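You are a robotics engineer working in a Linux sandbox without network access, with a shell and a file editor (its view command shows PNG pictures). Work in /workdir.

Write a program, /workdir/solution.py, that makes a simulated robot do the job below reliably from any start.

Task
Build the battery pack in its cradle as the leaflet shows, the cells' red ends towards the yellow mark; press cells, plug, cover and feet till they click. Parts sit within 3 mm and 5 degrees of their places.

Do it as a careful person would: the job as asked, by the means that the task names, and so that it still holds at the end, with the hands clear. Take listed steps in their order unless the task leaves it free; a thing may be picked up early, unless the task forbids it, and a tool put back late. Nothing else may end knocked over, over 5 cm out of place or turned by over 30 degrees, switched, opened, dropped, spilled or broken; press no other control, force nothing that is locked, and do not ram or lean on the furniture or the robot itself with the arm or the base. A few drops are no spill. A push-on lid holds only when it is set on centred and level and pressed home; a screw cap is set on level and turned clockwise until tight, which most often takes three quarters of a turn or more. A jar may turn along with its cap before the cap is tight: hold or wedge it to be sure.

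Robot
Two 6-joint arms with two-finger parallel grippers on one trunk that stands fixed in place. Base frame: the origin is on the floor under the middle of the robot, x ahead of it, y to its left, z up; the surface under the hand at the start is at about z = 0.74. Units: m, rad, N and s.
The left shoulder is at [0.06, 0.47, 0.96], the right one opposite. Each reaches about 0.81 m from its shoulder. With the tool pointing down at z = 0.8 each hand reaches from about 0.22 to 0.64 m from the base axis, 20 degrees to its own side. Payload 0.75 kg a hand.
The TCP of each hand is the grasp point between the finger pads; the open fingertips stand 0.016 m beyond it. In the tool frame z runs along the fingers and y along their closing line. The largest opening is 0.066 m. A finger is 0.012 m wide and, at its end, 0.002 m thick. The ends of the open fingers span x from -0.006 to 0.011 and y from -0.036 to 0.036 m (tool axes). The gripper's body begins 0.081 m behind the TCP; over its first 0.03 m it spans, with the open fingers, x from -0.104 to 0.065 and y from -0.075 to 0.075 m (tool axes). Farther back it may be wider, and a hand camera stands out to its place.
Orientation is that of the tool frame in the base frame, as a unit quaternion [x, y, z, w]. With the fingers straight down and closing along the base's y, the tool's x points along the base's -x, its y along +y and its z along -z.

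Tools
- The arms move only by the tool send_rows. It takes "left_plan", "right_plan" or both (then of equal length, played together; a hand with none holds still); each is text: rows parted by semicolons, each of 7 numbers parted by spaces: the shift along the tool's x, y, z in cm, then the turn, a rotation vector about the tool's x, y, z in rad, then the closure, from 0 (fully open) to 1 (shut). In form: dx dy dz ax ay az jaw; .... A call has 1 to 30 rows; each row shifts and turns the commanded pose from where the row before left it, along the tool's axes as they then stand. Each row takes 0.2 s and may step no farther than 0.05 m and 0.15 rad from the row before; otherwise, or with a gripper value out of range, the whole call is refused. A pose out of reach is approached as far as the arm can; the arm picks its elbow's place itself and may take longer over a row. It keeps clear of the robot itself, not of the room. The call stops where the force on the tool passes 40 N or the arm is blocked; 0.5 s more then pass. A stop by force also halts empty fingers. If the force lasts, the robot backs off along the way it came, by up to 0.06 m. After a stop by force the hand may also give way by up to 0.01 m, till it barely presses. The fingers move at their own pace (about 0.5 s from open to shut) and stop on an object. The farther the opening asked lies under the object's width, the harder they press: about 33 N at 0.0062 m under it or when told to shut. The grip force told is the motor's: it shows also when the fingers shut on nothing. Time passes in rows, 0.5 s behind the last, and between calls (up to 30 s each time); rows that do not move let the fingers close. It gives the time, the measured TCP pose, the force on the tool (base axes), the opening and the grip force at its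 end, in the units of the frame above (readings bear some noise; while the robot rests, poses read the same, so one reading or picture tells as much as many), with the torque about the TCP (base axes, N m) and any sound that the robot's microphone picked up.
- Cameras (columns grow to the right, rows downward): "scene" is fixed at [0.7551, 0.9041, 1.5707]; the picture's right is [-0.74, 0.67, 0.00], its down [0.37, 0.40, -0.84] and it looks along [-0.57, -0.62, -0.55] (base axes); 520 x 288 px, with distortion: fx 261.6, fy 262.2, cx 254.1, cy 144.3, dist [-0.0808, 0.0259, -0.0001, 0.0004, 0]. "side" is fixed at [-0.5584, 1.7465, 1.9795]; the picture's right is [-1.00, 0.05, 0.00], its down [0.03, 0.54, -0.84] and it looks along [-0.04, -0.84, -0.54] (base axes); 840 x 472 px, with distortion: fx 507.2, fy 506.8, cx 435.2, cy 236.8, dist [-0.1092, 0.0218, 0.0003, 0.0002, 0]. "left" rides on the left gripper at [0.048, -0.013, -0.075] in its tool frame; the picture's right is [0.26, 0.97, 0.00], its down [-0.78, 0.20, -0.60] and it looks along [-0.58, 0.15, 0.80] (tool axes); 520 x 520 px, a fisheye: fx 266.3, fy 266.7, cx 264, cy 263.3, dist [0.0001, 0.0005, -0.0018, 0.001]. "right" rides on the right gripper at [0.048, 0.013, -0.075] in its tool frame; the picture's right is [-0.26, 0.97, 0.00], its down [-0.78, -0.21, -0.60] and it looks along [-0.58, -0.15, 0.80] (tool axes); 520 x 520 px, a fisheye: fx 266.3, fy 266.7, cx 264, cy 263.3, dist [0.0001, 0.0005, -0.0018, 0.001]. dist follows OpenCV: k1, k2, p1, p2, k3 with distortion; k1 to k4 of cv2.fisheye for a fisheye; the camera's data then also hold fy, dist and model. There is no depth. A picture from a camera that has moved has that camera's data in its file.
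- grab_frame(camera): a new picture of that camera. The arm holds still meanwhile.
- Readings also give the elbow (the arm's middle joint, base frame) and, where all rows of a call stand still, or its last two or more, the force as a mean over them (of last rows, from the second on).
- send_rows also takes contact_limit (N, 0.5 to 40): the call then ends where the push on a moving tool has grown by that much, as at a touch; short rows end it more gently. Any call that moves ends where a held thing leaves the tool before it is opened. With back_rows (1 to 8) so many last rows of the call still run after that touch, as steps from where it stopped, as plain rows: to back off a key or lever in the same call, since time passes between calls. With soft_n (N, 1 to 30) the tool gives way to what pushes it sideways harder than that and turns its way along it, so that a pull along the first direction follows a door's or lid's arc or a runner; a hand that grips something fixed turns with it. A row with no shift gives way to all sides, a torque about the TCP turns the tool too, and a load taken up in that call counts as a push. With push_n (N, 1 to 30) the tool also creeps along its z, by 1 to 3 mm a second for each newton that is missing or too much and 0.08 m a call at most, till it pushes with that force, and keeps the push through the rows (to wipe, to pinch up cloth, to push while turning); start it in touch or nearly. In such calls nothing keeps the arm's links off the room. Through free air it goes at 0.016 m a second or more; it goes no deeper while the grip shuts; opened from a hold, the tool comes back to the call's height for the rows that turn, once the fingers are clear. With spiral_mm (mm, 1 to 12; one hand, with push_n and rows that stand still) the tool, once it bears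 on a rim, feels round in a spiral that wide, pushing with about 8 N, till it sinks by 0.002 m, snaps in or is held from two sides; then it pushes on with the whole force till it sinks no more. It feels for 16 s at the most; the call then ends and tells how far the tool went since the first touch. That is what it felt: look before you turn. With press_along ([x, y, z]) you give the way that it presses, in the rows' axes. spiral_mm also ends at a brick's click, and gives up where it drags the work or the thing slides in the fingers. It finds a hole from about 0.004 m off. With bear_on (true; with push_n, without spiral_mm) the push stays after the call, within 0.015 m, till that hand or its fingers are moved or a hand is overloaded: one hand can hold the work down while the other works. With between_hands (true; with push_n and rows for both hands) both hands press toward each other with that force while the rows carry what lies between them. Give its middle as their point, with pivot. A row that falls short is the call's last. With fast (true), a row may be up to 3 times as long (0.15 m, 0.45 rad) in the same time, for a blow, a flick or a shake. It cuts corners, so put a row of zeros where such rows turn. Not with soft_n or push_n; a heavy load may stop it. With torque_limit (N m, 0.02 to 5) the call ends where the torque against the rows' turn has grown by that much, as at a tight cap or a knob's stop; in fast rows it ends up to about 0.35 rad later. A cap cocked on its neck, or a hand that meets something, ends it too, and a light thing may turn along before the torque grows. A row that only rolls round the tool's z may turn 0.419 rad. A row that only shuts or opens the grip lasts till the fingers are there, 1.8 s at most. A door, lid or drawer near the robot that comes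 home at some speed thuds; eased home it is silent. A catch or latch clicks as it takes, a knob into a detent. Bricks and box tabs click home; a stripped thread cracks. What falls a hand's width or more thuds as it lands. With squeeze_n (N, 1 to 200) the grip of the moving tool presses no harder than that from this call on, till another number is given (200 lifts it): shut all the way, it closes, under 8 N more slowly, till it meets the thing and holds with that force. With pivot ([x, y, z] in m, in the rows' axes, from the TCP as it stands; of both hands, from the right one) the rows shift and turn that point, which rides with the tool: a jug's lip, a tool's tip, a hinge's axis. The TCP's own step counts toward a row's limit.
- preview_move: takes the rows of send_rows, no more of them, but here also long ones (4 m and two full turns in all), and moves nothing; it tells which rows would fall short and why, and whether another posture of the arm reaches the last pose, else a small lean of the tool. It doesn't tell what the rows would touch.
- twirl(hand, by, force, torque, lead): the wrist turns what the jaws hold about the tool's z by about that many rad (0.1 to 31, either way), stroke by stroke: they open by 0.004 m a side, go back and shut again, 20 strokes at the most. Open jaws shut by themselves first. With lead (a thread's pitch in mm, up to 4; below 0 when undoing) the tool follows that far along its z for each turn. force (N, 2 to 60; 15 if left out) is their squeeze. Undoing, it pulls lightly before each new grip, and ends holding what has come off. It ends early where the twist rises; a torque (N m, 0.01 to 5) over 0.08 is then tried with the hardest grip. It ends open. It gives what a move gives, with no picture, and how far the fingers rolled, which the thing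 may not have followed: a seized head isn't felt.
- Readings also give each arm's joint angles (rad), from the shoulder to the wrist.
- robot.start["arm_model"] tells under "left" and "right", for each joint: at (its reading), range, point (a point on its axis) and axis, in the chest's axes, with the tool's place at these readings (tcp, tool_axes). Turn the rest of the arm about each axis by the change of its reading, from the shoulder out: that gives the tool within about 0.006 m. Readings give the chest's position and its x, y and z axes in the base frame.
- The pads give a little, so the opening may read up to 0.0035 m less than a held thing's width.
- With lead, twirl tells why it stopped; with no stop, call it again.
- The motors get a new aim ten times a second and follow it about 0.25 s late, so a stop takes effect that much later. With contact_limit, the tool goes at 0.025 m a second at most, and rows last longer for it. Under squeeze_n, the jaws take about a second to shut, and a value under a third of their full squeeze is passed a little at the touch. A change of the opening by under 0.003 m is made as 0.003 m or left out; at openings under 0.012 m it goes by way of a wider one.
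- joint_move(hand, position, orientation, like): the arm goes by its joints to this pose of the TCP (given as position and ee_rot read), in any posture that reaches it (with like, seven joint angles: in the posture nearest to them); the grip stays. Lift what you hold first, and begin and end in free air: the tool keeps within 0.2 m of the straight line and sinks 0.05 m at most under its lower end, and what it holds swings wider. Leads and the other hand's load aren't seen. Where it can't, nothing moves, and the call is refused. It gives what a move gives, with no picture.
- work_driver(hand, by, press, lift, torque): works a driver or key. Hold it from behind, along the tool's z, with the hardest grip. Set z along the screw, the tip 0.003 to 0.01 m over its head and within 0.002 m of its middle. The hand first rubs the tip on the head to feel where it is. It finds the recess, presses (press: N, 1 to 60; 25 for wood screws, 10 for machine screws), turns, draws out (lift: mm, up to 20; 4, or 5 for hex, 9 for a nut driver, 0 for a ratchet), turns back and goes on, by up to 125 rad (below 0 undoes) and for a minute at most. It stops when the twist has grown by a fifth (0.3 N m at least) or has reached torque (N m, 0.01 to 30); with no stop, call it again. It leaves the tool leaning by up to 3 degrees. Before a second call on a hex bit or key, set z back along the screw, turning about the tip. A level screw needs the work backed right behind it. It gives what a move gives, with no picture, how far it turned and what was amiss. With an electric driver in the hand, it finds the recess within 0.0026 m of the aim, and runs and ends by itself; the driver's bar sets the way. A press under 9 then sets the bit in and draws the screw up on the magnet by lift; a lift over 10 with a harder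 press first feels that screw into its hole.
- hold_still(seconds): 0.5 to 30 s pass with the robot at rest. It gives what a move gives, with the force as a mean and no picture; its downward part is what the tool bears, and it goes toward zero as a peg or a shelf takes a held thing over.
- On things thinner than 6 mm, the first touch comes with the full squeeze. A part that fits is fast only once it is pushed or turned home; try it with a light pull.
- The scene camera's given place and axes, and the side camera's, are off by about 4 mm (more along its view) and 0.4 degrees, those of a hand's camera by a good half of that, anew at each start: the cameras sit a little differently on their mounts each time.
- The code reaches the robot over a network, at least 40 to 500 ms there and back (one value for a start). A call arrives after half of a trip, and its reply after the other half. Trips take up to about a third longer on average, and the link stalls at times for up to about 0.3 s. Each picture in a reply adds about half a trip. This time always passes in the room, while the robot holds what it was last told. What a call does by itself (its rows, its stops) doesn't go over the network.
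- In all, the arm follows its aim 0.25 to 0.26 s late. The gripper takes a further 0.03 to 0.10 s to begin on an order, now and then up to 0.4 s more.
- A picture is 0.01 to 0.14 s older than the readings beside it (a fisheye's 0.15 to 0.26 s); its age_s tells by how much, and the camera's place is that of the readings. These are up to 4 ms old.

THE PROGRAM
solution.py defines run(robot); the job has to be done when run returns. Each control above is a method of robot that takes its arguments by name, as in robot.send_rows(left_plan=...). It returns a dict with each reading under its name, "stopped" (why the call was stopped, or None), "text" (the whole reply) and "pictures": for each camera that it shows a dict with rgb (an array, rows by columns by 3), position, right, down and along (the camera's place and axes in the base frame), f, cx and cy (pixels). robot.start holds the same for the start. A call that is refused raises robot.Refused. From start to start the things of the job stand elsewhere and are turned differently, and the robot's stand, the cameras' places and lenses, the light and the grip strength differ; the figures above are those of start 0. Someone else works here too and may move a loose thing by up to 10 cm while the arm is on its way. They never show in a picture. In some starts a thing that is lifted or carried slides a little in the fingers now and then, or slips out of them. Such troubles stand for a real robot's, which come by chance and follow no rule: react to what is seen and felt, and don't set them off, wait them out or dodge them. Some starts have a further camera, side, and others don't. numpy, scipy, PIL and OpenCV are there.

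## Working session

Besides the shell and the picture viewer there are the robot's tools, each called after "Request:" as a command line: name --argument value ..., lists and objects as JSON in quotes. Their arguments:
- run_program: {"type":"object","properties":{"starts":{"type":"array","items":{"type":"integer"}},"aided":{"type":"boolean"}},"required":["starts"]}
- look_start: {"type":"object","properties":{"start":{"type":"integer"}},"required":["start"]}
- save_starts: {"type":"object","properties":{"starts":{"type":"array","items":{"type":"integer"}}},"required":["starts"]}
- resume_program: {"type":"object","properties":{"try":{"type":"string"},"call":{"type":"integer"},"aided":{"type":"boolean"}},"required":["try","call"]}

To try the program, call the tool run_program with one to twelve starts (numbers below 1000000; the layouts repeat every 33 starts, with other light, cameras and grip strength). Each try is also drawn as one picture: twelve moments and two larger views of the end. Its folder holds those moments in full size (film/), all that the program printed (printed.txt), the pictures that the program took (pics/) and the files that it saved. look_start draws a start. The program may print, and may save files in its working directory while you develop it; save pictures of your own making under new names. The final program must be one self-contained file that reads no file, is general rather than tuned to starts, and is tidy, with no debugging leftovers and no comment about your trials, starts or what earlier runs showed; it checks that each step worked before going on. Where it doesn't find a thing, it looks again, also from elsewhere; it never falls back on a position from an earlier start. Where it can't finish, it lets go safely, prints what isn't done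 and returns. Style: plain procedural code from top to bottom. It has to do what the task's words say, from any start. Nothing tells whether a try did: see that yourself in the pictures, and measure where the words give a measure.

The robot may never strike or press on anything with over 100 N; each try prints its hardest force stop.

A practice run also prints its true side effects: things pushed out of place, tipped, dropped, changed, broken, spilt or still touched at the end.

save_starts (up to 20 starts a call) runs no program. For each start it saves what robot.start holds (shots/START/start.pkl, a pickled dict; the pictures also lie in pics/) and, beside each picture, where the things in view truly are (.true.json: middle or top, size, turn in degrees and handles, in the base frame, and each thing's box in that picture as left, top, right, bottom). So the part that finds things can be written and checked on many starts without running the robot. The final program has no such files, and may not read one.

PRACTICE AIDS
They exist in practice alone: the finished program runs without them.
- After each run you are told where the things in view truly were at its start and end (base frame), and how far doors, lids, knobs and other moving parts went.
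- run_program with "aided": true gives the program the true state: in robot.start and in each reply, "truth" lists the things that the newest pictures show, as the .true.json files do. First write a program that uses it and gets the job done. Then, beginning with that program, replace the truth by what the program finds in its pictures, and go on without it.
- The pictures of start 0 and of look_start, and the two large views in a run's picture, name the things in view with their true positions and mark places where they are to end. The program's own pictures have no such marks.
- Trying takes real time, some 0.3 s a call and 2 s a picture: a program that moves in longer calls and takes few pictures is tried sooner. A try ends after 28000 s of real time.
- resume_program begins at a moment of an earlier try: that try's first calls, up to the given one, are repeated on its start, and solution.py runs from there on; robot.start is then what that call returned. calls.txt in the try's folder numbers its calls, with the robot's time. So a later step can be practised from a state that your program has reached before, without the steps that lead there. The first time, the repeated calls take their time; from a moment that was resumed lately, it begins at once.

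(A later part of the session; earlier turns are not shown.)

```bash
cd /workdir && cat src/g_act.py
```

```text
# ---------------------------------------------------------------- moving about

def underside(kind):
    """Points along the lower and upper rims of a thing."""
    low, high = np.reshape(SOLIDS[kind][0], (3, 2)).T * MM
    return np.array([(x, y, z) for x in np.linspace(low[0], high[0], int((high[0] - low[0]) / 0.012) + 2)
                     for y in np.linspace(low[1], high[1], 3) for z in (low[2], high[2])])


def travel(hand, goal, held=None):
    """Goes to the pose, no higher than is needed to pass over everything; tells whether it got there."""
    points = np.vstack([finger_points(max(opening(hand), S['jaw'][hand])), BODY])
    if held:
        points = np.vstack([points, apply(held['grip'], underside(held['kind']))])
    path = np.array([tool(hand)] + route(hand, tool(hand), goal, 0.015))
    heights = widened(np.maximum(height_map(held), np.clip(2 * S['strangers'], 0.012, 0.135)), 25)
    clearance = 0.04 if held and held['kind'] in LARGE else 0.018
    z = path[:, 2, 3] + np.clip(sinking(heights, path, points) + clearance, 0, None)
    z = np.maximum.reduce([z, np.r_[z[1:], 0], np.r_[0, z[:-1]]])
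    z = np.minimum(np.maximum.accumulate(z), np.maximum.accumulate(z[::-1])[::-1])
    high = [pulled_in(hand, shift(z=height - M[2, 3]) @ M) for M, height in zip(path, z)]
    first = high[:1] * 2 if z[0] - path[0, 2, 3] > 0.004 else []
    last = high[-1:] * 2 if z[-1] - goal[2, 3] > 0.004 else []
    return move(hand, *first, *high[1:-1][::1 if held else 2], *last, goal)


def carry(hand, goal, thing):
    """Travels with the thing, going higher if the arm is stopped; tells whether the fingers still hold it."""
    if not travel(hand, goal, thing) and holds(hand, thing):
        rise(hand, 0.04)
        travel(hand, goal, thing)
    return holds(hand, thing)


def settle(hand, goal, across, height, pace=0.012, free=True):
    """Moves straight to the pose and tries again while the tool misses it by more than across or height."""
    for _ in range(5):
        if not move(hand, goal, pace=pace, free=free):
            return False
        miss = (tool(hand) - goal)[:3, 3]
        if np.hypot(miss[0], miss[1]) < across and abs(miss[2]) < height:
            break
    return True


def rise(hand, height):
    return move(hand, pulled_in(hand, shift(z=height) @ tool(hand)), pace=0.012, free=False)


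def go_to_rest(hand):
    S['jaw'][hand] = WIDEST
    if np.linalg.norm(tool(hand)[:3, 3] - rest_pose(hand)[:3, 3]) > 0.03 and not travel(hand, rest_pose(hand)):
        rise(hand, 0.08)
        travel(hand, rest_pose(hand))


def look_around():
    """Finds all loose things anew."""
    for hand in HANDS:
        go_to_rest(hand)
    survey(overview())
    move_both({hand: [rest_pose(hand)] for hand in HANDS})


# ---------------------------------------------------------------- measuring from close by

def close_views(point, count):
    """Pictures of the point from near by and from different sides."""
    options = {hand: [view_pose(hand, point, distance, yaw * DEG, tilt)
                      for distance in (0.16, 0.22) for yaw in range(0, 360, 30) for tilt in (0, 16)] for hand in HANDS}
    options = {hand: [M for M in poses if in_reach(hand, M)] for hand, poses in options.items()}
    pictures, maps = [], terrain()
    for _ in range(count):
        cost, hand, M = cheapest(options, maps, WIDEST)
        if cost > 8:
            break
        go_to_rest(OTHER[hand])
        S['jaw'][hand] = WIDEST
        travel(hand, M)
        pictures.append(look(hand))
        options = {hand: [other for other in options[hand]
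                          if np.linalg.norm(((other - M) @ mount(hand))[:2, 3]) > 0.05]}
    return pictures


def inspect(thing):
    """Finds a small thing anew from near by; tells whether it is there."""
    kind, point = thing['kind'], thing['pose'][:3, 3]
    pictures = close_views(point, 2)
    if pictures:
        S['things'] = [one for one in S['things'] if one is not thing]
        count = len(S['things'])
        find(pictures, kind, point[:2], (0.06, 0.06))
        return len(S['things']) > count
    return True


def search_closely(kind):
    """Looks from near by for things that the overview has not shown: where they last were, and at the cradle."""
    points = [np.r_[thing['pose'][:2, 3], CRADLE_TOP] for thing in lost(kind)[:2]]
    for point in points + list(apply(S['cradle'], [(0.06, 0, 0.01), (-0.06, 0, 0.01)])):
        pictures = close_views(point, 2) if missing(kind) else []
        if pictures:
            find(pictures, kind, point[:2], (0.15, 0.15))


def track(picture, thing):
    """Measures a resting thing anew; tells whether it is about where it was thought to be."""
    kind, boxes, start = thing['kind'], others(thing), thing['pose']
    height, lean = 0.0012, 0.03 if kind == 'cell' else 0.01
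    if kind == 'foot' and start[2, 3] < TABLE + 0.003:  # its outline tells little about its height
        height, start = 0.0003, shift(z=TABLE - start[2, 3]) @ start
    result = refit([picture], kind, start, 0.002, height, lean, boxes)
    if result['share'] < 0.7:
        start = scan(picture, SHAPES[kind], start, 0.009, 10 * DEG, boxes)
        result = clearly_better(result, refit([picture], kind, start, 0.003, height, lean, boxes))
    if result['share'] < 0.6 and kind in MAY_LIE_HIGH:
        result = clearly_better(result, refit_askew([picture], kind, thing['pose'], boxes))
    if result['share'] < {'foot': 0.4, 'shell': 0.65, 'cover': 0.65}.get(kind, 0.5) or result['count'] < 14:
        return False
    thing['pose'] = result['pose']
    return True


def squeezed(grip):
    """The pose in the tool frame that a thing takes when the fingers shut on it."""
    axis = np.abs(grip[1, :3]).argmax()
    side = grip[:3, axis] * np.sign(grip[1, axis])
    turn = rot(np.cross(side, [0, 1, 0]))
    at_tips = apply(inv(grip), TIP.mean(0)) * (np.arange(3) != axis)
    return pose(turn @ grip[:3, :3], TIP.mean(0) - turn @ grip[:3, :3] @ at_tips)


def fit_held(picture, thing, shapes, slide, turn, tilts=(0,)):
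    """The best fit to a thing in the fingers that may have slid and turned by that much, after one of the tilts."""
    kind, grip = thing['kind'], thing['grip']
    closing = np.abs(grip[1, :3]) > 0.7
    spread = np.r_[np.where(closing, 0.0005, slide), np.where(closing, turn, 1 * DEG)]
    if kind == 'cell':
        spread[3] = 1e-5
    if kind == 'foot':  # its outline tells little about how deep it sits between the fingers, or how it leans
        spread[np.abs(grip[2, :3]).argmax()], spread[3:] = 0.0002, 0.5 * DEG
    tips = inv(grip) @ shift(*TIP.mean(0))
    starts = [thing['pose'] @ tips @ pose(ry(tilt * DEG)) @ inv(tips) for tilt in tilts]
    boxes, radii = others() if kind == 'shell' else (), (16, 12, 9, 7) * (slide > MM) + (5, 3, 2, 2)
    fits = [fit([picture], shape, start, spread, boxes, radii) for shape in shapes for start in starts]
    return max(fits, key=lambda result: result['count'])


def measure_grip(picture, thing):
    """Measures how the thing lies between the fingers; tells whether it is seen there."""
    kind, frame = thing['kind'], true_pose(picture['hand'], picture['tool'])
    thing['pose'] = frame @ thing['grip']
    follow_shell()
    shapes = {'foot': [held_foot_shape(thing['pose'])], 'plug': HELD_PLUG_SHAPES}.get(kind, [SHAPES[kind]])
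    result = fit_held(picture, thing, shapes + SHADED_SHAPES.get(kind, []), 0.0008, 1 * DEG)
    result = clearly_better(result, fit_held(picture, thing, shapes, 0.005, 8 * DEG))
    if result['share'] < 0.8 and kind in MAY_LIE_HIGH:
        result = clearly_better(result, fit_held(picture, thing, shapes, 0.005, 8 * DEG, (-30, -20, -10, 10, 20, 30)))
    if result['share'] < (0.35 if kind == 'foot' else 0.45) or result['count'] < 10:
        return False
    thing['grip'] = inv(frame) @ result['pose']
    return True


def measure_station(picture, kind, held=None):
    """Where this picture has the frame of that kind's seats, or None if the shell is gone.

    It keeps track of the shell's play in the cradle."""
    cradle, = known('cradle')
    frame = true_pose(picture['hand'], picture['tool'])
    boxes = [bulk(dict(held, pose=frame @ held['grip']), 1.5 * MM)] if held else []
    boxes += others(held, cradle)
    pack = [bulk(thing, MM) for thing in known('shell', True) + known('cover', True)]
    good = lambda result: result['share'] > 0.45 and result['count'] > 25
    spread = np.array([0.0008] * 3 + [0.004] * 3)
    plate = fit([picture], cradle_shape, cradle['pose'], spread, boxes + pack, (5, 3, 2, 2))
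    change = plate['pose'] @ inv(cradle['pose']) if good(plate) else np.eye(4)
    if kind == 'shell':
        return change @ cradle['pose']
    start = change @ seat_frame(kind)
    result = fit([picture], shell_shape, start, [0.0009, 0.0006, 0.0002, 0.001, 0.001, 0.004], boxes, (6, 4, 3, 2, 2))
    S['doubt'] |= result['share'] < 0.6 and result['in view'] > 30
    if not good(result):
        return None if result['share'] < 0.2 and result['in view'] > 30 and not known('cover', True) else start
    sure = good(plate) * (1 - np.diag(np.linalg.inv(plate['info'] + np.diag(spread ** -2))) / spread ** 2)
    x, y, _, _, _, turn = untwist(inv(start) @ result['pose']) * sure
    known('shell')[0]['pose'] = seat_frame(kind) @ lying(x, y, 0, turn)
    follow_shell()
    return result['pose']


def relative_to_seat(kind, place, X):
    """The pose X in the frame of a seat at that place, for a symmetric thing the nearer way round."""
    return max((inv(one) @ X for one in variants(kind, place, (0,), True)), key=lambda offset: offset[0, 0])


def offset_from_seat(picture, thing, seat):
    """The thing's pose relative to its seat, or None if it is not seen near there."""
    kind = thing['kind']
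    station = measure_station(picture, kind)
    if station is None:
        return None
    start = station @ (seat if kind == 'board' else inv(seat_frame(kind)) @ thing['pose'])
    height, lean = (0.0007, 0.02) if kind in ('foot', 'board') else (0.003, 0.05)
    boxes = others(thing, *known('cradle'))
    result = refit([picture], kind, upright(start) if kind == 'cell' else start, 0.003, height, lean, boxes)
    if kind == 'board' and result['share'] < 0.75:
        result = clearly_better(result, refit_askew([picture], kind, start, boxes))
    if result['share'] < 0.4 or result['count'] < 12:
        return None
    return relative_to_seat(kind, station @ seat, result['pose'])


# ---------------------------------------------------------------- taking and putting

def holds(hand, thing):
    width = thickness(thing['kind'], inv(thing['grip']))
    return not S['slipped'] and width - 0.005 < opening(hand) < width + 0.004


def widest_release(hand, thing):
    """The opening to let go with: as wide as there is room for, since a finger that grazes the pack may tip it."""
    widths, heights = thickness(thing['kind'], inv(thing['grip'])) + np.arange(4, 27, 2) * MM, height_map(thing)
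    sunk = shift(z=-0.002) @ tool(hand)  # the hand may sink once the thing no longer bears it
    depths = np.maximum.accumulate([max(sinking(heights, sunk[None], finger_points(width))[0], 0) for width in widths])
    return widths[max((depths < min(depths[0], 2.5 * MM) + 0.3 * MM).sum() - 3, 0)]


def let_go(hand, thing):
    if thing['kind'] in ('foot', 'plug') and holds(hand, thing):  # the arm would spring back and pull it out
        push(hand, np.array([0, 0, -1.0]), 1)
    elif thing['kind'] != 'board':
        relax(hand)
    thing['pose'] = tool(hand) @ thing['grip']
    set_jaw(hand, widest_release(hand, thing))
    least = thickness(thing['kind'], inv(thing['grip'])) + 0.004
    if least + 0.002 < opening(hand) < S['jaw'][hand] - 0.001:  # the fingers have met something and would wedge
        set_jaw(hand, least)
    rise(hand, 0.02)
    S['jaw'][hand] = WIDEST
    rise(hand, 0.025)


def take(plan):
    """Picks the thing up as planned; tells whether the hand holds it."""
    hand, thing, G = plan['hand'], plan['thing'], plan['grasp']
    kind, planned = thing['kind'], thing['pose']
    in_thing = inv(planned) @ plan['from'] @ G
    go_to_rest(OTHER[hand])
    S['jaw'][hand] = WIDEST
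    there = travel(hand, shift(z=0.06) @ planned @ in_thing)
    for height in (0.03, 0.018):
        if not there or not track(look(hand), thing):
            return start_over(hand, planned @ in_thing)
        miss = untwist(inv(planned) @ thing['pose'])
        if np.linalg.norm(miss[:3]) > 0.01 or np.linalg.norm(miss[3:]) > 12 * DEG:
            return False
        goal = thing['pose'] @ in_thing
        if height < 0.02:
            S['jaw'][hand] = min(thickness(kind, G) + LEEWAY, WIDEST)
        there = settle(hand, shift(z=height) @ goal, 0.0013 if height < 0.02 else 0.01, 0.01)
    if not there or not settle(hand, goal, 0.003, 0.0013, 0.006, False):
        return start_over(hand, goal)
    if kind == 'cell' and abs(goal[2, 1]) > 0.34:  # the lower finger has to stay on the bench while it closes
        push(hand, np.array([0, 0, -2.0]), 2, 0.002)
        set_jaw(hand, 0.023)
        push(hand, np.array([0, 0, -2.0]), 2, 0.002)
    set_jaw(hand, 0)
    at_pick, S['slipped'] = tool(hand), False
    thing['grip'] = squeezed(inv(at_pick) @ goal @ inv(G))
    if holds(hand, thing) and rise(hand, 0.03):
        if measure_grip(look(hand), thing) or kind == 'foot':  # a foot may not stand out against the bench
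            return True
        move(hand, at_pick, pace=0.007, free=False)
    let_go(hand, thing)
    return start_over(hand, goal)


def start_over(hand, grasp_pose):
    """Notes that a grasp has failed and looks at everything again."""
    S['failed'].append((hand, grasp_pose))
    rise(hand, 0.03)
    look_around()
    return False


def set_down(plan):
    """Puts the held thing on a free spot of the bench."""
    hand, thing = plan['hand'], plan['thing']
    goal = lambda height: shift(z=height) @ plan['to'] @ inv(thing['grip'])
    if carry(hand, goal(0.025), thing):
        measure_grip(look(hand), thing)
        move(hand, goal(0.008))
        move(hand, goal(0), pace=0.004, free=False)
        push(hand, np.array([0, 0, -2.0]), 2, 0.001)
    let_go(hand, thing)
    thing['pose'] = plan['rest']
    follow_shell()
    if S['slipped'] or not track(look(hand), thing) and thing['kind'] != 'plug':
        look_around()


# How high over its seat a thing is still free, where it begins to bear, under which height it is
# surely past the seat's rim, and under which it is as good as home.
MOUTH = {'shell': 0.011, 'cell': 0.016, 'board': 0.015, 'plug': 0.009, 'cover': 0.012, 'foot': 0.008}
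BEARS = {'shell': 0.0, 'cell': 0.004, 'board': 0.002, 'plug': 0.002, 'cover': 0.003, 'foot': 0.002}
ENTERED = {'shell': 0.0022, 'cell': 0.008, 'board': 0.0055, 'plug': 0.0045, 'cover': 0.0034, 'foot': 0.0028}
HOME = {'shell': 0.0018, 'cell': 0.003, 'board': 0.0055, 'plug': 0.003, 'cover': 0.0025, 'foot': 0.0012}
TOP = {'cell': 9, 'plug': 10, 'cover': 16, 'foot': 12}  # mm over its origin; only these kinds click


def press(hand, forces, clicks):
    """Bears down with each force in turn, till more than so many clicks have been heard."""
    for force in forces:
        if S['clicks'] > clicks or push(hand, np.array([0, 0, -force]), 3, 0.0015)['stopped']:
            break


def press_with_fingertips(thing, place):
    """Presses on the top of a thing that lies loose in its seat; tells whether it is home."""
    kind, clicks, heights = thing['kind'], S['clicks'], []
    for along in {'cover': (0, -45, 45), 'cell': (0, -12, 12)}.get(kind, (0, 0)):
        poses = grasps((0, 180) if kind == 'cell' else (0, 90, 180, 270), PITCHES, (along,), TOP[kind] + 5, 0.7 * MM)
        cost, hand, goal = cheapest(dict.fromkeys(HANDS, place @ poses), terrain(thing), 0)
        if cost > 10:
            continue
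        go_to_rest(OTHER[hand])
        S['jaw'][hand] = 0
        if travel(hand, shift(z=0.02) @ goal) and settle(hand, shift(z=0.004) @ goal, 0.001, 0.003):
            move(hand, shift(z=-0.002) @ goal, pace=0.003, free=False)
            press(hand, (4, 10, 16) if kind == 'cell' else (4, 10, 16, 21), clicks)
            heights.append(tool(hand)[2, 3] - goal[2, 3] + 0.005)
            relax(hand)
        rise(hand, 0.03)
        if S['clicks'] > clicks:
            return True
    return max(np.abs(heights), default=1) < 0.002


def lower_into_seat(hand, thing, seat):
    """Brings the held thing down into the seat and presses it; tells whether it has gone in."""
    kind, clicks = thing['kind'], S['clicks']
    inward = -0.7 * MM * unit(wrist_of(hand, tool(hand))[:2])  # the arm drifts outward as it comes down
    goal = lambda height: shift(*inward, height) @ place @ inv(thing['grip'])
    offset = lambda: (tool(hand) @ thing['grip'] - place)[:3, 3]
    within = lambda height, across: offset()[2] < height and np.hypot(*offset()[:2]) < across
    clicked = lambda: S['clicks'] > clicks and within(MOUTH[kind], 0.008)
    for height, across in ((MOUTH[kind] + 0.003, 0.003), (MOUTH[kind], 0.0008)):
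        picture = look(hand)
        seen = measure_grip(picture, thing) or kind not in LARGE
        station = measure_station(picture, kind, thing)
        if station is None or not seen:
            return False
        place = station @ seat
        settle(hand, goal(height), across, 0.003)
        if not holds(hand, thing):
            return False
    if not within(MOUTH[kind] + 0.0047, 0.0055):  # something keeps it from the seat's mouth
        rise(hand, 0.01)
        return False
    move(hand, goal(BEARS[kind]), pace=0.003, free=False)
    for last in (False, True):
        press(hand, (3, 8), clicks)
        if kind in TOP and offset()[2] < ENTERED[kind]:
            press(hand, (14, 20), clicks)
        if last or clicked() or within(HOME[kind], 0.0021 if kind == 'shell' else 0.003) or not holds(hand, thing):
            break
        feel_round(hand)
    entered = clicked() or within((HOME if kind == 'foot' else ENTERED)[kind], 0.006 if kind == 'cell' else 0.003)
    if entered and kind == 'board':  # it drops the last bit in its guides, as the fingers cannot open between the cells
        relax(hand)
        settle(hand, goal(0.0058), 0.003, 0.0016, free=False)
        entered = offset()[2] < 0.0085
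    if not entered:
        relax(hand)
        rise(hand, max(MOUTH[kind] + 0.004 - offset()[2], 0))
    return entered


def lies_in_seat(kind, offset, across):
    """Whether a thing at that offset from its seat needs no more than a press."""
    low = offset[2, 3] < {'cover': 0.0045, 'cell': 0.0065}.get(kind, 0.01)
    if kind in ('shell', 'board'):
        low = raised(kind, offset) < 0.004
    level = kind != 'cell' or abs(offset[2, 0]) < 3.5 * DEG
    return low and level and np.abs(offset[:2, 3]).max() < across and abs(yaw_of(offset)) < 5 * DEG


def press_home(picture, thing, seat):
    """Presses the thing home if the picture shows it lying in the seat; tells whether it is seen at all."""
    kind = thing['kind']
    offset = offset_from_seat(picture, thing, seat)
    thing['checked'] = True
    if offset is None:
        return False
    thing['pose'] = seat_frame(kind) @ seat @ offset
    if lies_in_seat(kind, offset, 0.004 if kind in ('cell', 'cover') else 0.0027):
        if kind not in TOP or press_with_fingertips(thing, seat_frame(kind) @ seat):
            mark_placed(thing, seat)
    return True


def put_in(plan, seat):
    """Brings the held thing into its seat, presses it home and checks it; tells whether it seemed to go in."""
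    hand, thing = plan['hand'], plan['thing']
    kind, clicks, entered = thing['kind'], S['clicks'], False
    as_held = inv(seat_frame(kind)) @ plan['to']
    carry(hand, shift(z=MOUTH[kind] + 0.018) @ plan['to'] @ inv(thing['grip']), thing)
    for _ in range(8 if kind == 'board' else 4):
        entered = entered or holds(hand, thing) and lower_into_seat(hand, thing, as_held)
        S['doubt'] |= not entered  # drawing it out again may have lifted the shell
    if not entered and holds(hand, thing):
        back = plan['to' if kind == 'shell' and in_the_way(dict(thing, pose=plan['from'])) else 'from']
        set_down(dict(plan, to=back, rest=back))
    else:
        let_go(hand, thing)
    if entered and kind == 'shell':  # it is checked from several sides
        mark_placed(thing, seat)
        S['doubt'] = True
    elif entered and S['clicks'] > clicks and kind in TOP:
        mark_placed(thing, seat)
        measure_station(look(hand), kind)
    elif entered and not press_home(look(hand), thing, seat):
        S['doubt'] = True
    if S['doubt']:
        look_around()
    return entered


def fill_from_near(kind, seat):
    """Presses home a thing that has fallen into the seat; tells whether the seat is filled."""
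    for thing in known(kind, False):
        offset = relative_to_seat(kind, seat_frame(kind) @ seat, thing['pose'])
        if not thing.get('checked') and lies_in_seat(kind, offset, 0.006):
            for picture in close_views(thing['pose'][:3, 3], 1):
                press_home(picture, thing, seat)
            return thing['placed']
    return False
```

```bash
cd /workdir && cat src/b_see.py src/c_shapes.py
```

```text
# ---------------------------------------------------------------- pictures

MOUNT = {hand: pose(orthonormal([[0.2563 * s, -0.7757, -0.5766],
                                 [0.9666, 0.2057 * s, 0.1529 * s],
                                 [0, -0.5966, 0.8026]]),
                    (0.0475, -0.0125 * s, -0.0746)) for hand, s in SIDE.items()}
# Corners of a hull around one open finger, in the tool frame (mm).
FINGER_HULL = MM * np.array([[9, 32.5, 16.8], [0, 32.2, 15.4], [-22, 35, -60], [-22, 38, -80], [12.5, 64, -22],
                             [13, 95, -42], [16, 95, -62], [18, 38, -80]])


def pixels(lens, points):
    """Fisheye projection of points in the camera frame."""
    r = np.hypot(points[..., 0], points[..., 1]) + 1e-12
    angle = np.arctan2(r, points[..., 2])
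    k, t = lens['dist'], angle * angle
    scale = angle * (1 + t * (k[0] + t * (k[1] + t * (k[2] + t * k[3])))) / r
    return np.stack([lens['cx'] + lens['f'] * scale * points[..., 0],
                     lens['cy'] + lens['fy'] * scale * points[..., 1]], -1)


def sample(image, at):
    flat = at.reshape(-1, 2).astype(np.float32)
    count = len(flat)
    flat = np.vstack([flat, np.zeros((1024 - count % 1024, 2), np.float32)]).reshape(-1, 1024, 2)
    values = cv2.remap(image, flat, None, cv2.INTER_LINEAR)
    return values.reshape(flat.shape[0] * 1024, -1)[:count].reshape(at.shape[:-1] + image.shape[2:])


def mount(hand):
    """The camera's pose in the tool frame."""
    return MOUNT[hand] @ twist(S['mount'][hand])


def eye(picture):
    """The camera's true pose when it took the picture."""
    return true_pose(picture['hand'], picture['tool']) @ mount(picture['hand'])


def free_view(picture):
    """Mask of the pixels that show neither the gripper nor the black rim."""
    height, width = picture['rgb'].shape[:2]
    v, u = np.mgrid[:height, :width]
    u, v = (u - picture['cx']) / picture['f'], (v - picture['cy']) / picture['fy']
    rays = np.dstack([u, v, np.hypot(u, v) / np.tan(np.hypot(u, v) + 1e-9)]) @ mount(picture['hand'])[:3, :3].T
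    free = ((np.hypot(u, v) < 1.1) & (unit(rays)[..., 2] > 0.02)).astype(np.uint8)
    mix = np.linspace(0, 1, 12)[:, None, None, None]
    for side in (1, -1):
        hull = (FINGER_HULL - [0, (WIDEST - picture['opening']) / 2, 0]) * [1, side, 1]
        points = apply(inv(mount(picture['hand'])), (hull[:, None] * mix + hull[None] * (1 - mix)).reshape(-1, 3))
        flat = cv2.convexHull((points[:, :2] / np.maximum(points[:, 2:], 0.002)).astype(np.float32))[:, 0]
        rim = unit(np.c_[flat, np.ones(len(flat))])
        rim = (rim[:, None] * (1 - mix[:, 0, 0]) + np.roll(rim, -1, 0)[:, None] * mix[:, 0, 0]).reshape(-1, 3)
        cv2.fillPoly(free, [np.int32(np.round(pixels(picture, rim)))], 0)
    return cv2.erode(free, np.ones((5, 5), np.uint8), borderValue=0).astype(np.float32)


def prepare(hand, raw, width):
    picture = {key: raw[key] for key in ('rgb', 'f', 'fy', 'cx', 'cy', 'dist')}
    camera = pose(orthonormal(np.stack([raw['right'], raw['down'], raw['along']], 1)), raw['position'])
    picture.update(hand=hand, tool=camera @ inv(MOUNT[hand]), opening=width)
    picture['smooth'] = cv2.GaussianBlur(raw['rgb'].astype(np.float32), (0, 0), 0.7)
    picture['free'] = free_view(picture)
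    return picture


def look(hand):
    return prepare(hand, call(S['robot'].grab_frame, camera=hand)['pictures'][hand], opening(hand))


def bench_grey(picture):
    """The colour that the bare bench has, or would have, at each pixel."""
    camera = eye(picture)
    places = plane(np.clip(camera[:2, 3], (0.42, -0.45), (0.5, 0.15)), (0.2, 0.3), TABLE, 6 * MM)
    at = pixels(picture, apply(inv(camera), places.reshape(-1, 3)))
    at = at[sample(picture['free'], at) > 0.99]
    colour = np.log(sample(picture['smooth'], at) + 4)
    level = colour.mean(1)
    tint = colour - level[:, None]
    grey = (np.abs(tint).max(1) < 0.2) & (level > np.log(55))
    if grey.sum() < 50:
        return np.full(3, 140.0)
    terms = lambda u, v: np.stack([1 + 0 * u, u, v, u * u, u * v, v * v], -1)
    A = terms(*(at / 260 - 1).T)
    field, own_tint = np.r_[np.percentile(level[grey], 40), np.zeros(5)], np.median(tint[grey], 0)
    for tolerance in (0.2, 0.15, 0.12, 0.1):
        bare = (np.abs(level - A @ field) < tolerance) & (np.abs(tint - own_tint).max(1) < tolerance / 3)
        if bare.sum() > 20:
            field = np.linalg.solve(A[bare].T @ A[bare] + np.diag([0, 3, 3, 8, 8, 8]), A[bare].T @ level[bare])
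            own_tint = np.median(tint[bare], 0)
    v, u = np.mgrid[:picture['rgb'].shape[0], :picture['rgb'].shape[1]] / 260 - 1
    return np.exp((terms(u, v) @ field)[..., None] + own_tint)


def layers(picture):
    """For each colour that matters, how surely each pixel has it; level is the log of its brightness."""
    if 'layers' not in picture:
        r, g, b = np.moveaxis(np.log((picture['smooth'] + 4) / bench_grey(picture)), -1, 0).astype(np.float32)
        level = (r + g + b) / 3
        ramp = lambda value, low, high: np.clip((value - low) / (high - low), 0, 1)
        tint = np.maximum(np.abs(r - g), np.abs(b - g))
        picture['layers'] = {
            'green': ramp(np.minimum(g - r, g - b + 0.1), 0.15, 0.35) * ramp(g, -1.5, -1.1),
            'red': ramp(r - g, 0.45, 0.7) * ramp(r, -1.0, -0.7),
            'yellow': ramp(g - b, 0.35, 0.55) * ramp(r - g, -0.08, 0) * ramp(r - g, 0.55, 0.4) * ramp(r, -0.6, -0.4),
            'blue': ramp(np.minimum(b - r, b - g + 0.2), 0.25, 0.45) * ramp(b, -0.9, -0.6),
            'dark': ramp(level, -0.55, -0.8) * ramp(tint, 0.45, 0.3),
            'cream': ramp(r, 0.06, 0.2) * ramp(r - g, 0.3, 0.2),
            'gold': ramp(g - b, 0.06, 0.25) * ramp(r, -0.25, 0) * ramp(r - g, 0.4, 0.3) * ramp(r - g, -0.08, -0.02),
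            'plain': ramp(tint, 0.13, 0.08) * ramp(level, 0.2, 0.13) * ramp(level, -0.55, -0.4),
            'floor': ramp(r - b, 0.25, 0.4) * ramp(r - g, 0.12, 0.2) * ramp(r - g, 0.8, 0.65),
            'strange': np.maximum.reduce([ramp(tint, 0.12, 0.2), ramp(level, 0.18, 0.25), ramp(level, -0.9, -1.2)]),
            'level': np.clip(level, -0.5, 0.2)}
    return picture['layers']


def plane(middle, half, z, step):
    """A grid of points at height z, with columns along x."""
    x, y = np.meshgrid(*(np.arange(c - h, c + h + 1e-9, step) for c, h in zip(middle, half)))
    return np.dstack([x, y, z + 0 * x]).astype(np.float32)


def evidence(pictures, places, names, taken=()):
    """The named layers at the places, the nearest views counting most, and where anything was seen.

    What the things taken cover in a picture is left out."""
    total, sums = 1e-9, dict.fromkeys(names, 0)
    for picture in pictures:
        points = apply(inv(eye(picture)), places)
        at = pixels(picture, points).astype(np.float32)
        free = cv2.remap(picture['free'] * ~covered(picture, taken), at, None, cv2.INTER_LINEAR) > 0.99
        weight = free / (10 * np.linalg.norm(points, axis=-1)) ** 6
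        total = total + weight
        for name in names:
            sums[name] = sums[name] + weight * cv2.remap(layers(picture)[name], at, None, cv2.INTER_LINEAR)
    return {name: (value / total).astype(np.float32) for name, value in sums.items()}, total > 1e-6


# ---------------------------------------------------------------- fitting outlines
# An outline is an array with one row for each edge point: place, direction of the edge, a direction
# that points out of the thing, and the mix of red, green and blue that is higher inside than outside.

BRIGHT = np.ones(3) / 3
DARK = -BRIGHT
YELLOW = np.array([0.5, 0.5, -1])
GREEN = np.array([-0.6, 1, -0.4])
RED = np.array([1, -0.6, -0.4])
BLUE = np.array([-0.8, -0.2, 1])
EITHER = np.zeros(3)  # stands for brighter or darker


def edge(a, b, outward, colour, step=3.0, margin=1.0):
    """Edge points from a to b, both in mm."""
    a, b = np.array(a, float), np.array(b, float)
    length = np.linalg.norm(b - a)
    t = np.linspace(margin / length, 1 - margin / length, max(2, int(length / step)))[:, None]
    return np.hstack([(a + (b - a) * t) * MM, np.tile(np.r_[(b - a) / length, outward, colour], (len(t), 1))])


def rectangle(x0, x1, y0, y1, z, colour, step=3.0, margin=1.0):
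    return np.vstack([edge((x0, y0, z), (x1, y0, z), (0, -1, 0), colour, step, margin),
                      edge((x0, y1, z), (x1, y1, z), (0, 1, 0), colour, step, margin),
                      edge((x0, y0, z), (x0, y1, z), (-1, 0, 0), colour, step, margin),
                      edge((x1, y0, z), (x1, y1, z), (1, 0, 0), colour, step, margin)])


def box_outline(low, high, viewer, colour, step=3.0):
    """The silhouette of a box (mm) as seen from viewer (m)."""
    limits = np.array([low, high], float)
    facing = np.array([viewer / MM < limits[0], viewer / MM > limits[1]])
    edges = []
    for i, j in ((1, 2), (0, 2), (0, 1)):
        for si, sj in ((0, 0), (0, 1), (1, 0), (1, 1)):
            if facing[si, i] != facing[sj, j]:
                ends, outward = limits.copy(), np.zeros(3)
                ends[:, i], ends[:, j] = limits[si, i], limits[sj, j]
                outward[[i, j]] = 2 * si - 1, 2 * sj - 1
                edges.append(edge(ends[0], ends[1], outward, colour, step, 0.6))
    return np.vstack(edges) if edges else np.zeros((0, 12))


def hidden(points, viewer, boxes):
    """Which points lie behind one of the boxes, each given as (pose, low corner, high corner)."""
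    behind = np.zeros(len(points), bool)
    for frame, low, high in boxes:
        origin = apply(inv(frame), viewer)
        rays = apply(inv(frame), points) - origin + 1e-12
        near, far = np.sort([(np.array(low) - origin) / rays, (np.array(high) - origin) / rays], 0)
        behind |= near.max(1) < np.minimum(far.min(1), 0.995)
    return behind


def find_edges(picture, M, outline, radius):
    """For each outline point the best edge within radius pixels: place, normal, strength, in view."""
    P = outline[:, :3]
    at = pixels(picture, apply(M, P))
    along = unit(pixels(picture, apply(M, P + outline[:, 3:6] * 1e-4)) - at)
    normal = along[:, ::-1] * [1, -1]
    normal *= np.sign(((pixels(picture, apply(M, P + outline[:, 6:9] * 1e-4)) - at) * normal).sum(1))[:, None]
    steps = np.arange(-radius - 1, radius + 1.01, 0.5)
    comb = (at[:, None, None] + steps[:, None, None] * normal[:, None, None]
            + np.array([-1.3, 0, 1.3])[:, None] * along[:, None, None])
    either = ~outline[:, 9:].any(1, keepdims=True)
    profile = (sample(picture['smooth'], comb).mean(2) * (outline[:, 9:] + either * BRIGHT)[:, None]).sum(2)
    free = sample(picture['free'], comb[:, :, 1]) > 0.99
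    slope = (profile[:, :-2] - profile[:, 2:]) * (free[:, :-2] & free[:, 2:])
    slope = np.where(either, np.abs(slope), slope)
    peaks = slope[:, 1:-1] * ((slope[:, 1:-1] >= slope[:, :-2]) & (slope[:, 1:-1] >= slope[:, 2:]))
    best = (peaks * (1 - 0.5 * (steps[2:-2] / radius) ** 2)).argmax(1)
    rows = np.arange(len(P))
    a, b, c = (slope[rows, best + i] for i in range(3))
    offset = steps[best + 2] + 0.25 * np.clip((a - c) / (a - 2 * b + c - 1e-6), -1, 1)
    middle = len(steps) // 2
    return at + offset[:, None] * normal, normal, peaks[rows, best], free[:, middle - 2:middle + 3].all(1)


def fit(pictures, shape, start, spread, boxes=(), radii=(7, 5, 3, 2, 2), least=3.0):
    """Fits shape (viewer -> outline) near the pose start; spread is the prior's deviation in start's axes.

    Gives the pose, the information that the pictures hold on it, the number of edge points
    in view, the number of those that agree, and their share."""
    prior = np.diag(1 / np.square(spread))
    X, info, count, in_view = start, np.zeros((6, 6)), 0, 0
    for radius in radii:
        views = []
        for picture in pictures:
            camera = eye(picture)
            outline = shape(apply(inv(X), camera[:3, 3]))
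            outline = outline[~hidden(apply(X, outline[:, :3]), camera[:3, 3], boxes)]
            if len(outline) > 5:
                views.append((picture, inv(camera), outline[:, :3],
                              *find_edges(picture, inv(camera) @ X, outline, radius)))
        for _ in range(3):
            info, pull, count, in_view = np.zeros((6, 6)), np.zeros(6), 0, 0
            for picture, to_camera, P, found, normal, strength, free in views:
                M = to_camera @ X
                points = apply(M, P)
                at = pixels(picture, points)
                miss = ((at - found) * normal).sum(1)
                slope = np.stack([((pixels(picture, points + d * 1e-5) - at) * normal).sum(1)
                                  for d in M[:3, :3].T], 1) / 1e-5
                J = np.hstack([slope, np.cross(P, slope)])
                trust = free * np.clip(strength / least - 1, 0, 1)
                weight = trust / (1 + (miss / (0.3 * radius)) ** 2) ** 2 / (0.45 * radius) ** 2
                info, pull = info + J.T @ (J * weight[:, None]), pull + J.T @ (weight * miss)
                count, in_view = count + int(((trust > 0) & (np.abs(miss) < 1)).sum()), in_view + free.sum()
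            X = X @ twist(-np.linalg.solve(info + prior, pull + prior @ untwist(inv(start) @ X)))
    return {'pose': X, 'info': info, 'in view': in_view, 'count': count, 'share': count / max(in_view, 1)}


def scan(picture, shape, start, reach, turn, boxes=()):
    """The pose on the plane of start, within reach and turn of it, where the outline meets most edges."""
    camera = eye(picture)
    outline = shape(apply(inv(start), camera[:3, 3]))
    outline = outline[~hidden(apply(start, outline[:, :3]), camera[:3, 3], boxes)]
    outline = outline[::max(1, len(outline) // 70)]
    if len(outline) < 6:
        return start
    blurred = cv2.GaussianBlur(picture['smooth'], (0, 0), 1.5)
    slopes = [cv2.Sobel(blurred, -1, dx, 1 - dx) / 8 * picture['free'][..., None] for dx in (1, 0)]
    step = max(3.0 * np.linalg.norm(camera[:3, 3] - start[:3, 3]) / picture['f'], reach / 14)
    grid = np.arange(-int(reach / step), int(reach / step) + 1) * step
    shifts = np.stack(np.meshgrid(grid, grid, [0]), -1).reshape(-1, 3)
    turns = int(turn * np.abs(outline[:, :2]).max() / step / 1.5) + 1
    best = (-1, start)
    for angle in np.linspace(-turn, turn, 2 * turns + 1):
        X = start @ pose(rz(angle))
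        M = inv(camera) @ X
        points = apply(M, outline[:, :3])
        at = pixels(picture, points)
        normal = unit(pixels(picture, apply(M, outline[:, :3] + outline[:, 3:6] * 1e-4)) - at)[:, ::-1] * [1, -1]
        outward = pixels(picture, apply(M, outline[:, :3] + outline[:, 6:9] * 1e-4)) - at
        normal *= np.sign((outward * normal).sum(1))[:, None]
        moved = pixels(picture, (points + (shifts @ M[:3, :3].T)[:, None]).astype(np.float32))
        drop = -sum((sample(slopes[i], moved) * (outline[:, 9:] * normal[:, i:i + 1])).sum(2) for i in (0, 1))
        score = np.sqrt(np.clip(drop, 0, 12)).sum(1)
        if score.max() > best[0]:
            best = (score.max(), X @ shift(*shifts[score.argmax()]))
    return best[1]


# ---------------------------------------------------------------- the things' shapes (mm)
# Each thing has x along its length and z up, from the middle of its underside. The shell's x points to its
# tongue, the cradle's to its mark. Cell and plug are taken from their centres: a cell's x points to its
# red end, the plug's to its comb.

# The silhouettes of the open fingers in the tool frame: ends of each edge and the way out of it.
FINGER_EDGES = [((7.5, 32.8, 16.7), (0.6, 32.4, 15.2), (0, 0, 1)), ((7.5, -33.3, 16.7), (0.6, -32.6, 15.3), (0, 0, 1)),
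                ((-1.05, 32.25, 12.01), (-16.46, 36.15, -41.5), (-1, -1, 0)),
                ((-1.45, -32.28, 12.11), (-17.68, -35.61, -41.22), (-1, 1, 0)),
                ((8.62, 34.4, 14.78), (11.53, 62.45, -21.17), (1, 1, 0.5)),
                ((8.44, -34.94, 14.76), (12.53, -63.35, -20.83), (1, -1, 0.5))]
CRADLE_TOP = TABLE + 6 * MM
# The plate's ends are left out in the middle, where the end stops could be taken for them.
PLATE_EDGES = np.vstack([*(edge((-137, 39.9 * s, 0), (137, 39.9 * s, 0), (0, s, 0), BRIGHT, 4, 5) for s in (1, -1)),
                         *(edge((137 * e, 21 * s, 0), (137 * e, 37 * s, 0), (e, 0, 0), BRIGHT, 2)
                           for s in (1, -1) for e in (1, -1))])
MARK_EDGES = np.vstack([edge((135.6, -22, 0), (135.6, 22, 0), (1, 0, 0), YELLOW),
                        *(edge((128, 21.8 * s, 0), (135.6, 21.8 * s, 0), (0, s, 0), YELLOW, 2) for s in (1, -1))])
TONGUE_EDGES = np.vstack([edge((126.7, -27, 3.7), (126.7, 27, 3.7), (1, 0, 0), YELLOW, 2),
                          *(edge((111, 27.1 * s, 3.7), (126.7, 27.1 * s, 3.7), (0, s, 0), YELLOW, 2) for s in (1, -1))])
DIVIDERS = [(np.eye(4), MM * np.array([x - 1.5, y, 0]), MM * np.array([x + 1.5, y + 19, 17.5]))
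            for x in (-105, -35, 35, 105) for y in (-24, 5)]
X_FOR_Z = [2, 1, 0, 5, 4, 3, 8, 7, 6, 9, 10, 11]  # the columns of an outline, with x and z swapped


def plate_shape(viewer):
    return PLATE_EDGES


def cradle_shape(viewer):
    return np.vstack([PLATE_EDGES, MARK_EDGES])


def holder_shape(viewer):
    return rectangle(-121.8, 121.8, -45.9, 45.9, 3, BLUE, 5, 4)


def shell_shape(viewer):
    """The silhouette and, till the cover is on, the tongue and the metal contacts that face the viewer."""
    if known('cover', True):
        return box_outline((-110, -29, 0), (110, 29, 24.2), viewer, DARK, 2)
    body = box_outline((-110, -28.9, 0), (110, 28.9, 7), viewer, DARK)
    edges = [body[body[:, 0] < 0.1095], TONGUE_EDGES]
    for x, facing in [(bay + 33.1 * end, -end) for bay in (-70, 0, 70) for end in (1, -1)]:
        if (viewer[0] - x * MM) * facing > 0.3 * viewer[2]:
            edges += [rectangle(7.4, 15, y - 3.65, y + 3.65, x, BRIGHT, 1.7)[:, X_FOR_Z] for y in (14.5, -14.5)]
    edges = np.vstack(edges)
    return edges[~hidden(edges[:, :3], viewer, DIVIDERS)]


def box_shape(low, high, colour, step):
    return lambda viewer: box_outline(low, high, viewer, colour, step)


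def foot_shape(viewer):
    """The top, which is lighter than the sides and than the shade around them."""
    return rectangle(-11.5, 11.5, -6.6, 6.6, 12, BRIGHT, 1.2)


def held_foot_shape(X):
    """The silhouette of a foot near X, which is darker than the bench behind it, but lighter than the cover."""
    def shape(viewer):
        edges = box_outline(*FOOT_BOX, viewer, DARK, 1.2)
        beyond = apply(X, viewer + 3 * (edges[:, :3] - viewer))
        edges[hidden(beyond, apply(X, viewer), [bulk(cover) for cover in known('cover')]), 9:] = BRIGHT
        return edges
    return shape


def arc(x, first, last, outward, colour):
    angle = np.linspace(first, last, 11)[1:-1]
    c, s, none = np.cos(angle), np.sin(angle), 0 * angle
    places = np.c_[none + x, 8.9 * c, 8.9 * s] * MM
    return np.c_[places, none, -s, c, none + outward, none, none, np.tile(colour, (9, 1))]


def cell_shape(viewer):
    middle = np.arctan2(viewer[2], viewer[1])
    half = np.arccos(min(8.9 * MM / np.hypot(viewer[1], viewer[2]), 0.9))
    near, far = (middle - 0.85 * half, middle + 0.85 * half), (middle + half, middle + 2 * np.pi - half)
    edges = [arc(21.7, *near, -1, (RED - GREEN) / 2), arc(31.4, *(far if viewer[0] > 0.032 else near), 1, RED),
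             arc(-32.2, *(far if viewer[0] < -0.032 else near), -1, GREEN)]
    for angle in (middle - half, middle + half):
        out = np.array([0, np.cos(angle), np.sin(angle)])
        edges += [edge(out * 8.9 + [a, 0, 0], out * 8.9 + [b, 0, 0], out, colour, 2)
                  for a, b, colour in ((-32, 20, GREEN), (23, 30, RED))]
    return np.vstack(edges)


BOARD_BOX = (-61.6, -0.9, 0.5), (61.6, 0.9, 18)
PLUG_BOX = (-8, -19.9, -9.9), (8, 19.9, 9.9)
FOOT_BOX = (-11.8, -6.9, 0.7), (11.8, 6.9, 11.4)  # within its bevels
SHAPES = {'cradle': plate_shape, 'holder': holder_shape, 'shell': shell_shape, 'foot': foot_shape, 'cell': cell_shape,
          'cover': box_shape((-110, -29, 0), (110, 29, 16.2), DARK, 3), 'board': box_shape(*BOARD_BOX, GREEN, 2),
          'plug': box_shape(*PLUG_BOX, BRIGHT, 1.5)}
# In the fingers, a thing may be seen against any ground and in any shade.
HELD_PLUG_SHAPES = [box_shape(*PLUG_BOX, colour, 1.5) for colour in (YELLOW, BRIGHT)]
SHADED_SHAPES = {'board': [box_shape(*BOARD_BOX, EITHER, 2)], 'plug': [box_shape(*PLUG_BOX, EITHER, 1.5)]}


def mirrored(*boxes):
    """The boxes (x0, x1, y0, y1, z0, z1) and their images on the other sides of both middle lines."""
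    return [(*sorted([sx * b[0], sx * b[1]]), *sorted([sy * b[2], sy * b[3]]), *b[4:])
            for b in boxes for sx in (1, -1) for sy in (1, -1)]


# What each thing takes up; the first box is its bulk, which hides what lies behind it.
SOLIDS = {
    'cradle': [(-137, 137, -40, 40, -6, 0)] + mirrored((96, 114, 30, 37, 0, 8), (119, 126, 0, 18, 0, 8)),
    'holder': [(-122, 122, -46, 46, 0, 4)] + mirrored((0, 108, 21, 28, 0, 10), (47, 56, 34, 44, 0, 10)),
    'shell': [(-110, 128, -29, 29, 0, 3)] + mirrored(
        (0, 110, 25, 29, 0, 9), (33, 37, 5, 24, 0, 18), (103, 107, 5, 24, 0, 18), (53, 66, 0, 5, 0, 14),
        *((x - 4, x + 4, y - 1, y + 1, 0, 13) for x in (24, 46, 94) for y in (4, 24.5))),
    'cover': [(-110, 110, -29, 29, 0, 16)] + mirrored((63.5, 92.5, 0, 9.5, 0, 21)),
    'board': [(-62, 62, -1, 1, 0, 18)],
    'plug': [(-8, 8, -20, 20, -10, 10)],
    'foot': [(-12, 12, -7, 7, 0, 12)],
    'foot on cover': [(-12, 12, -7, 7, 0, 12)],
    'red end': [(23, 31, -6, 6, -6, 6)],
    'cell': [(-32, 32, -6.8, 6.8, -6.8, 6.8)] + [
        (x, x + 22, -w, w, -h, h) for x in (-33, -11, 11) for w, h in ((9, 3.5), (3.5, 9))],
}


def corners(box):
    return MM * np.array([[x, y, z] for x in box[:2] for y in box[2:4] for z in box[4:]])


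def bulk(thing, grow=0.0):
    box = np.reshape(SOLIDS[thing['kind']][0], (3, 2)) * MM
    return thing['pose'], box[:, 0] - grow, box[:, 1] + grow


def others(*but):
    """The bulks of all known things that may hide something, but for those given."""
    but += tuple(known('holder') + known('shell') + known('cover', True))
    return [bulk(thing, MM) for thing in S['things'] if not any(thing is one for one in but)]


def raised(kind, offset):
    """By how much that change of pose raises the thing's highest corner."""
    points = corners(SOLIDS[kind][0])
    return (apply(offset, points) - points)[:, 2].max()


def covered(picture, things, grow=2.5):
    """Mask of the pixels that the things, grown by some mm, take up."""
    mask = np.zeros(picture['rgb'].shape[:2], np.uint8)
    to_camera = inv(eye(picture))
    for thing in things:
        box = np.add(SOLIDS[thing['kind']][0], np.array([-1, 1] * 3) * (grow + 1.5 * (thing['kind'] == 'cell')))
        box[5] += 5 * (thing['kind'] == 'shell')
        cuts = np.linspace(box[0], box[1], int((box[1] - box[0]) / 40) + 2)
        for piece in zip(cuts, cuts[1:]):
            at = pixels(picture, apply(to_camera @ thing['pose'], corners([*piece, *box[2:]])))
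            cv2.fillConvexPoly(mask, cv2.convexHull(np.int32(np.round(at))), 1)
    return mask > 0
```

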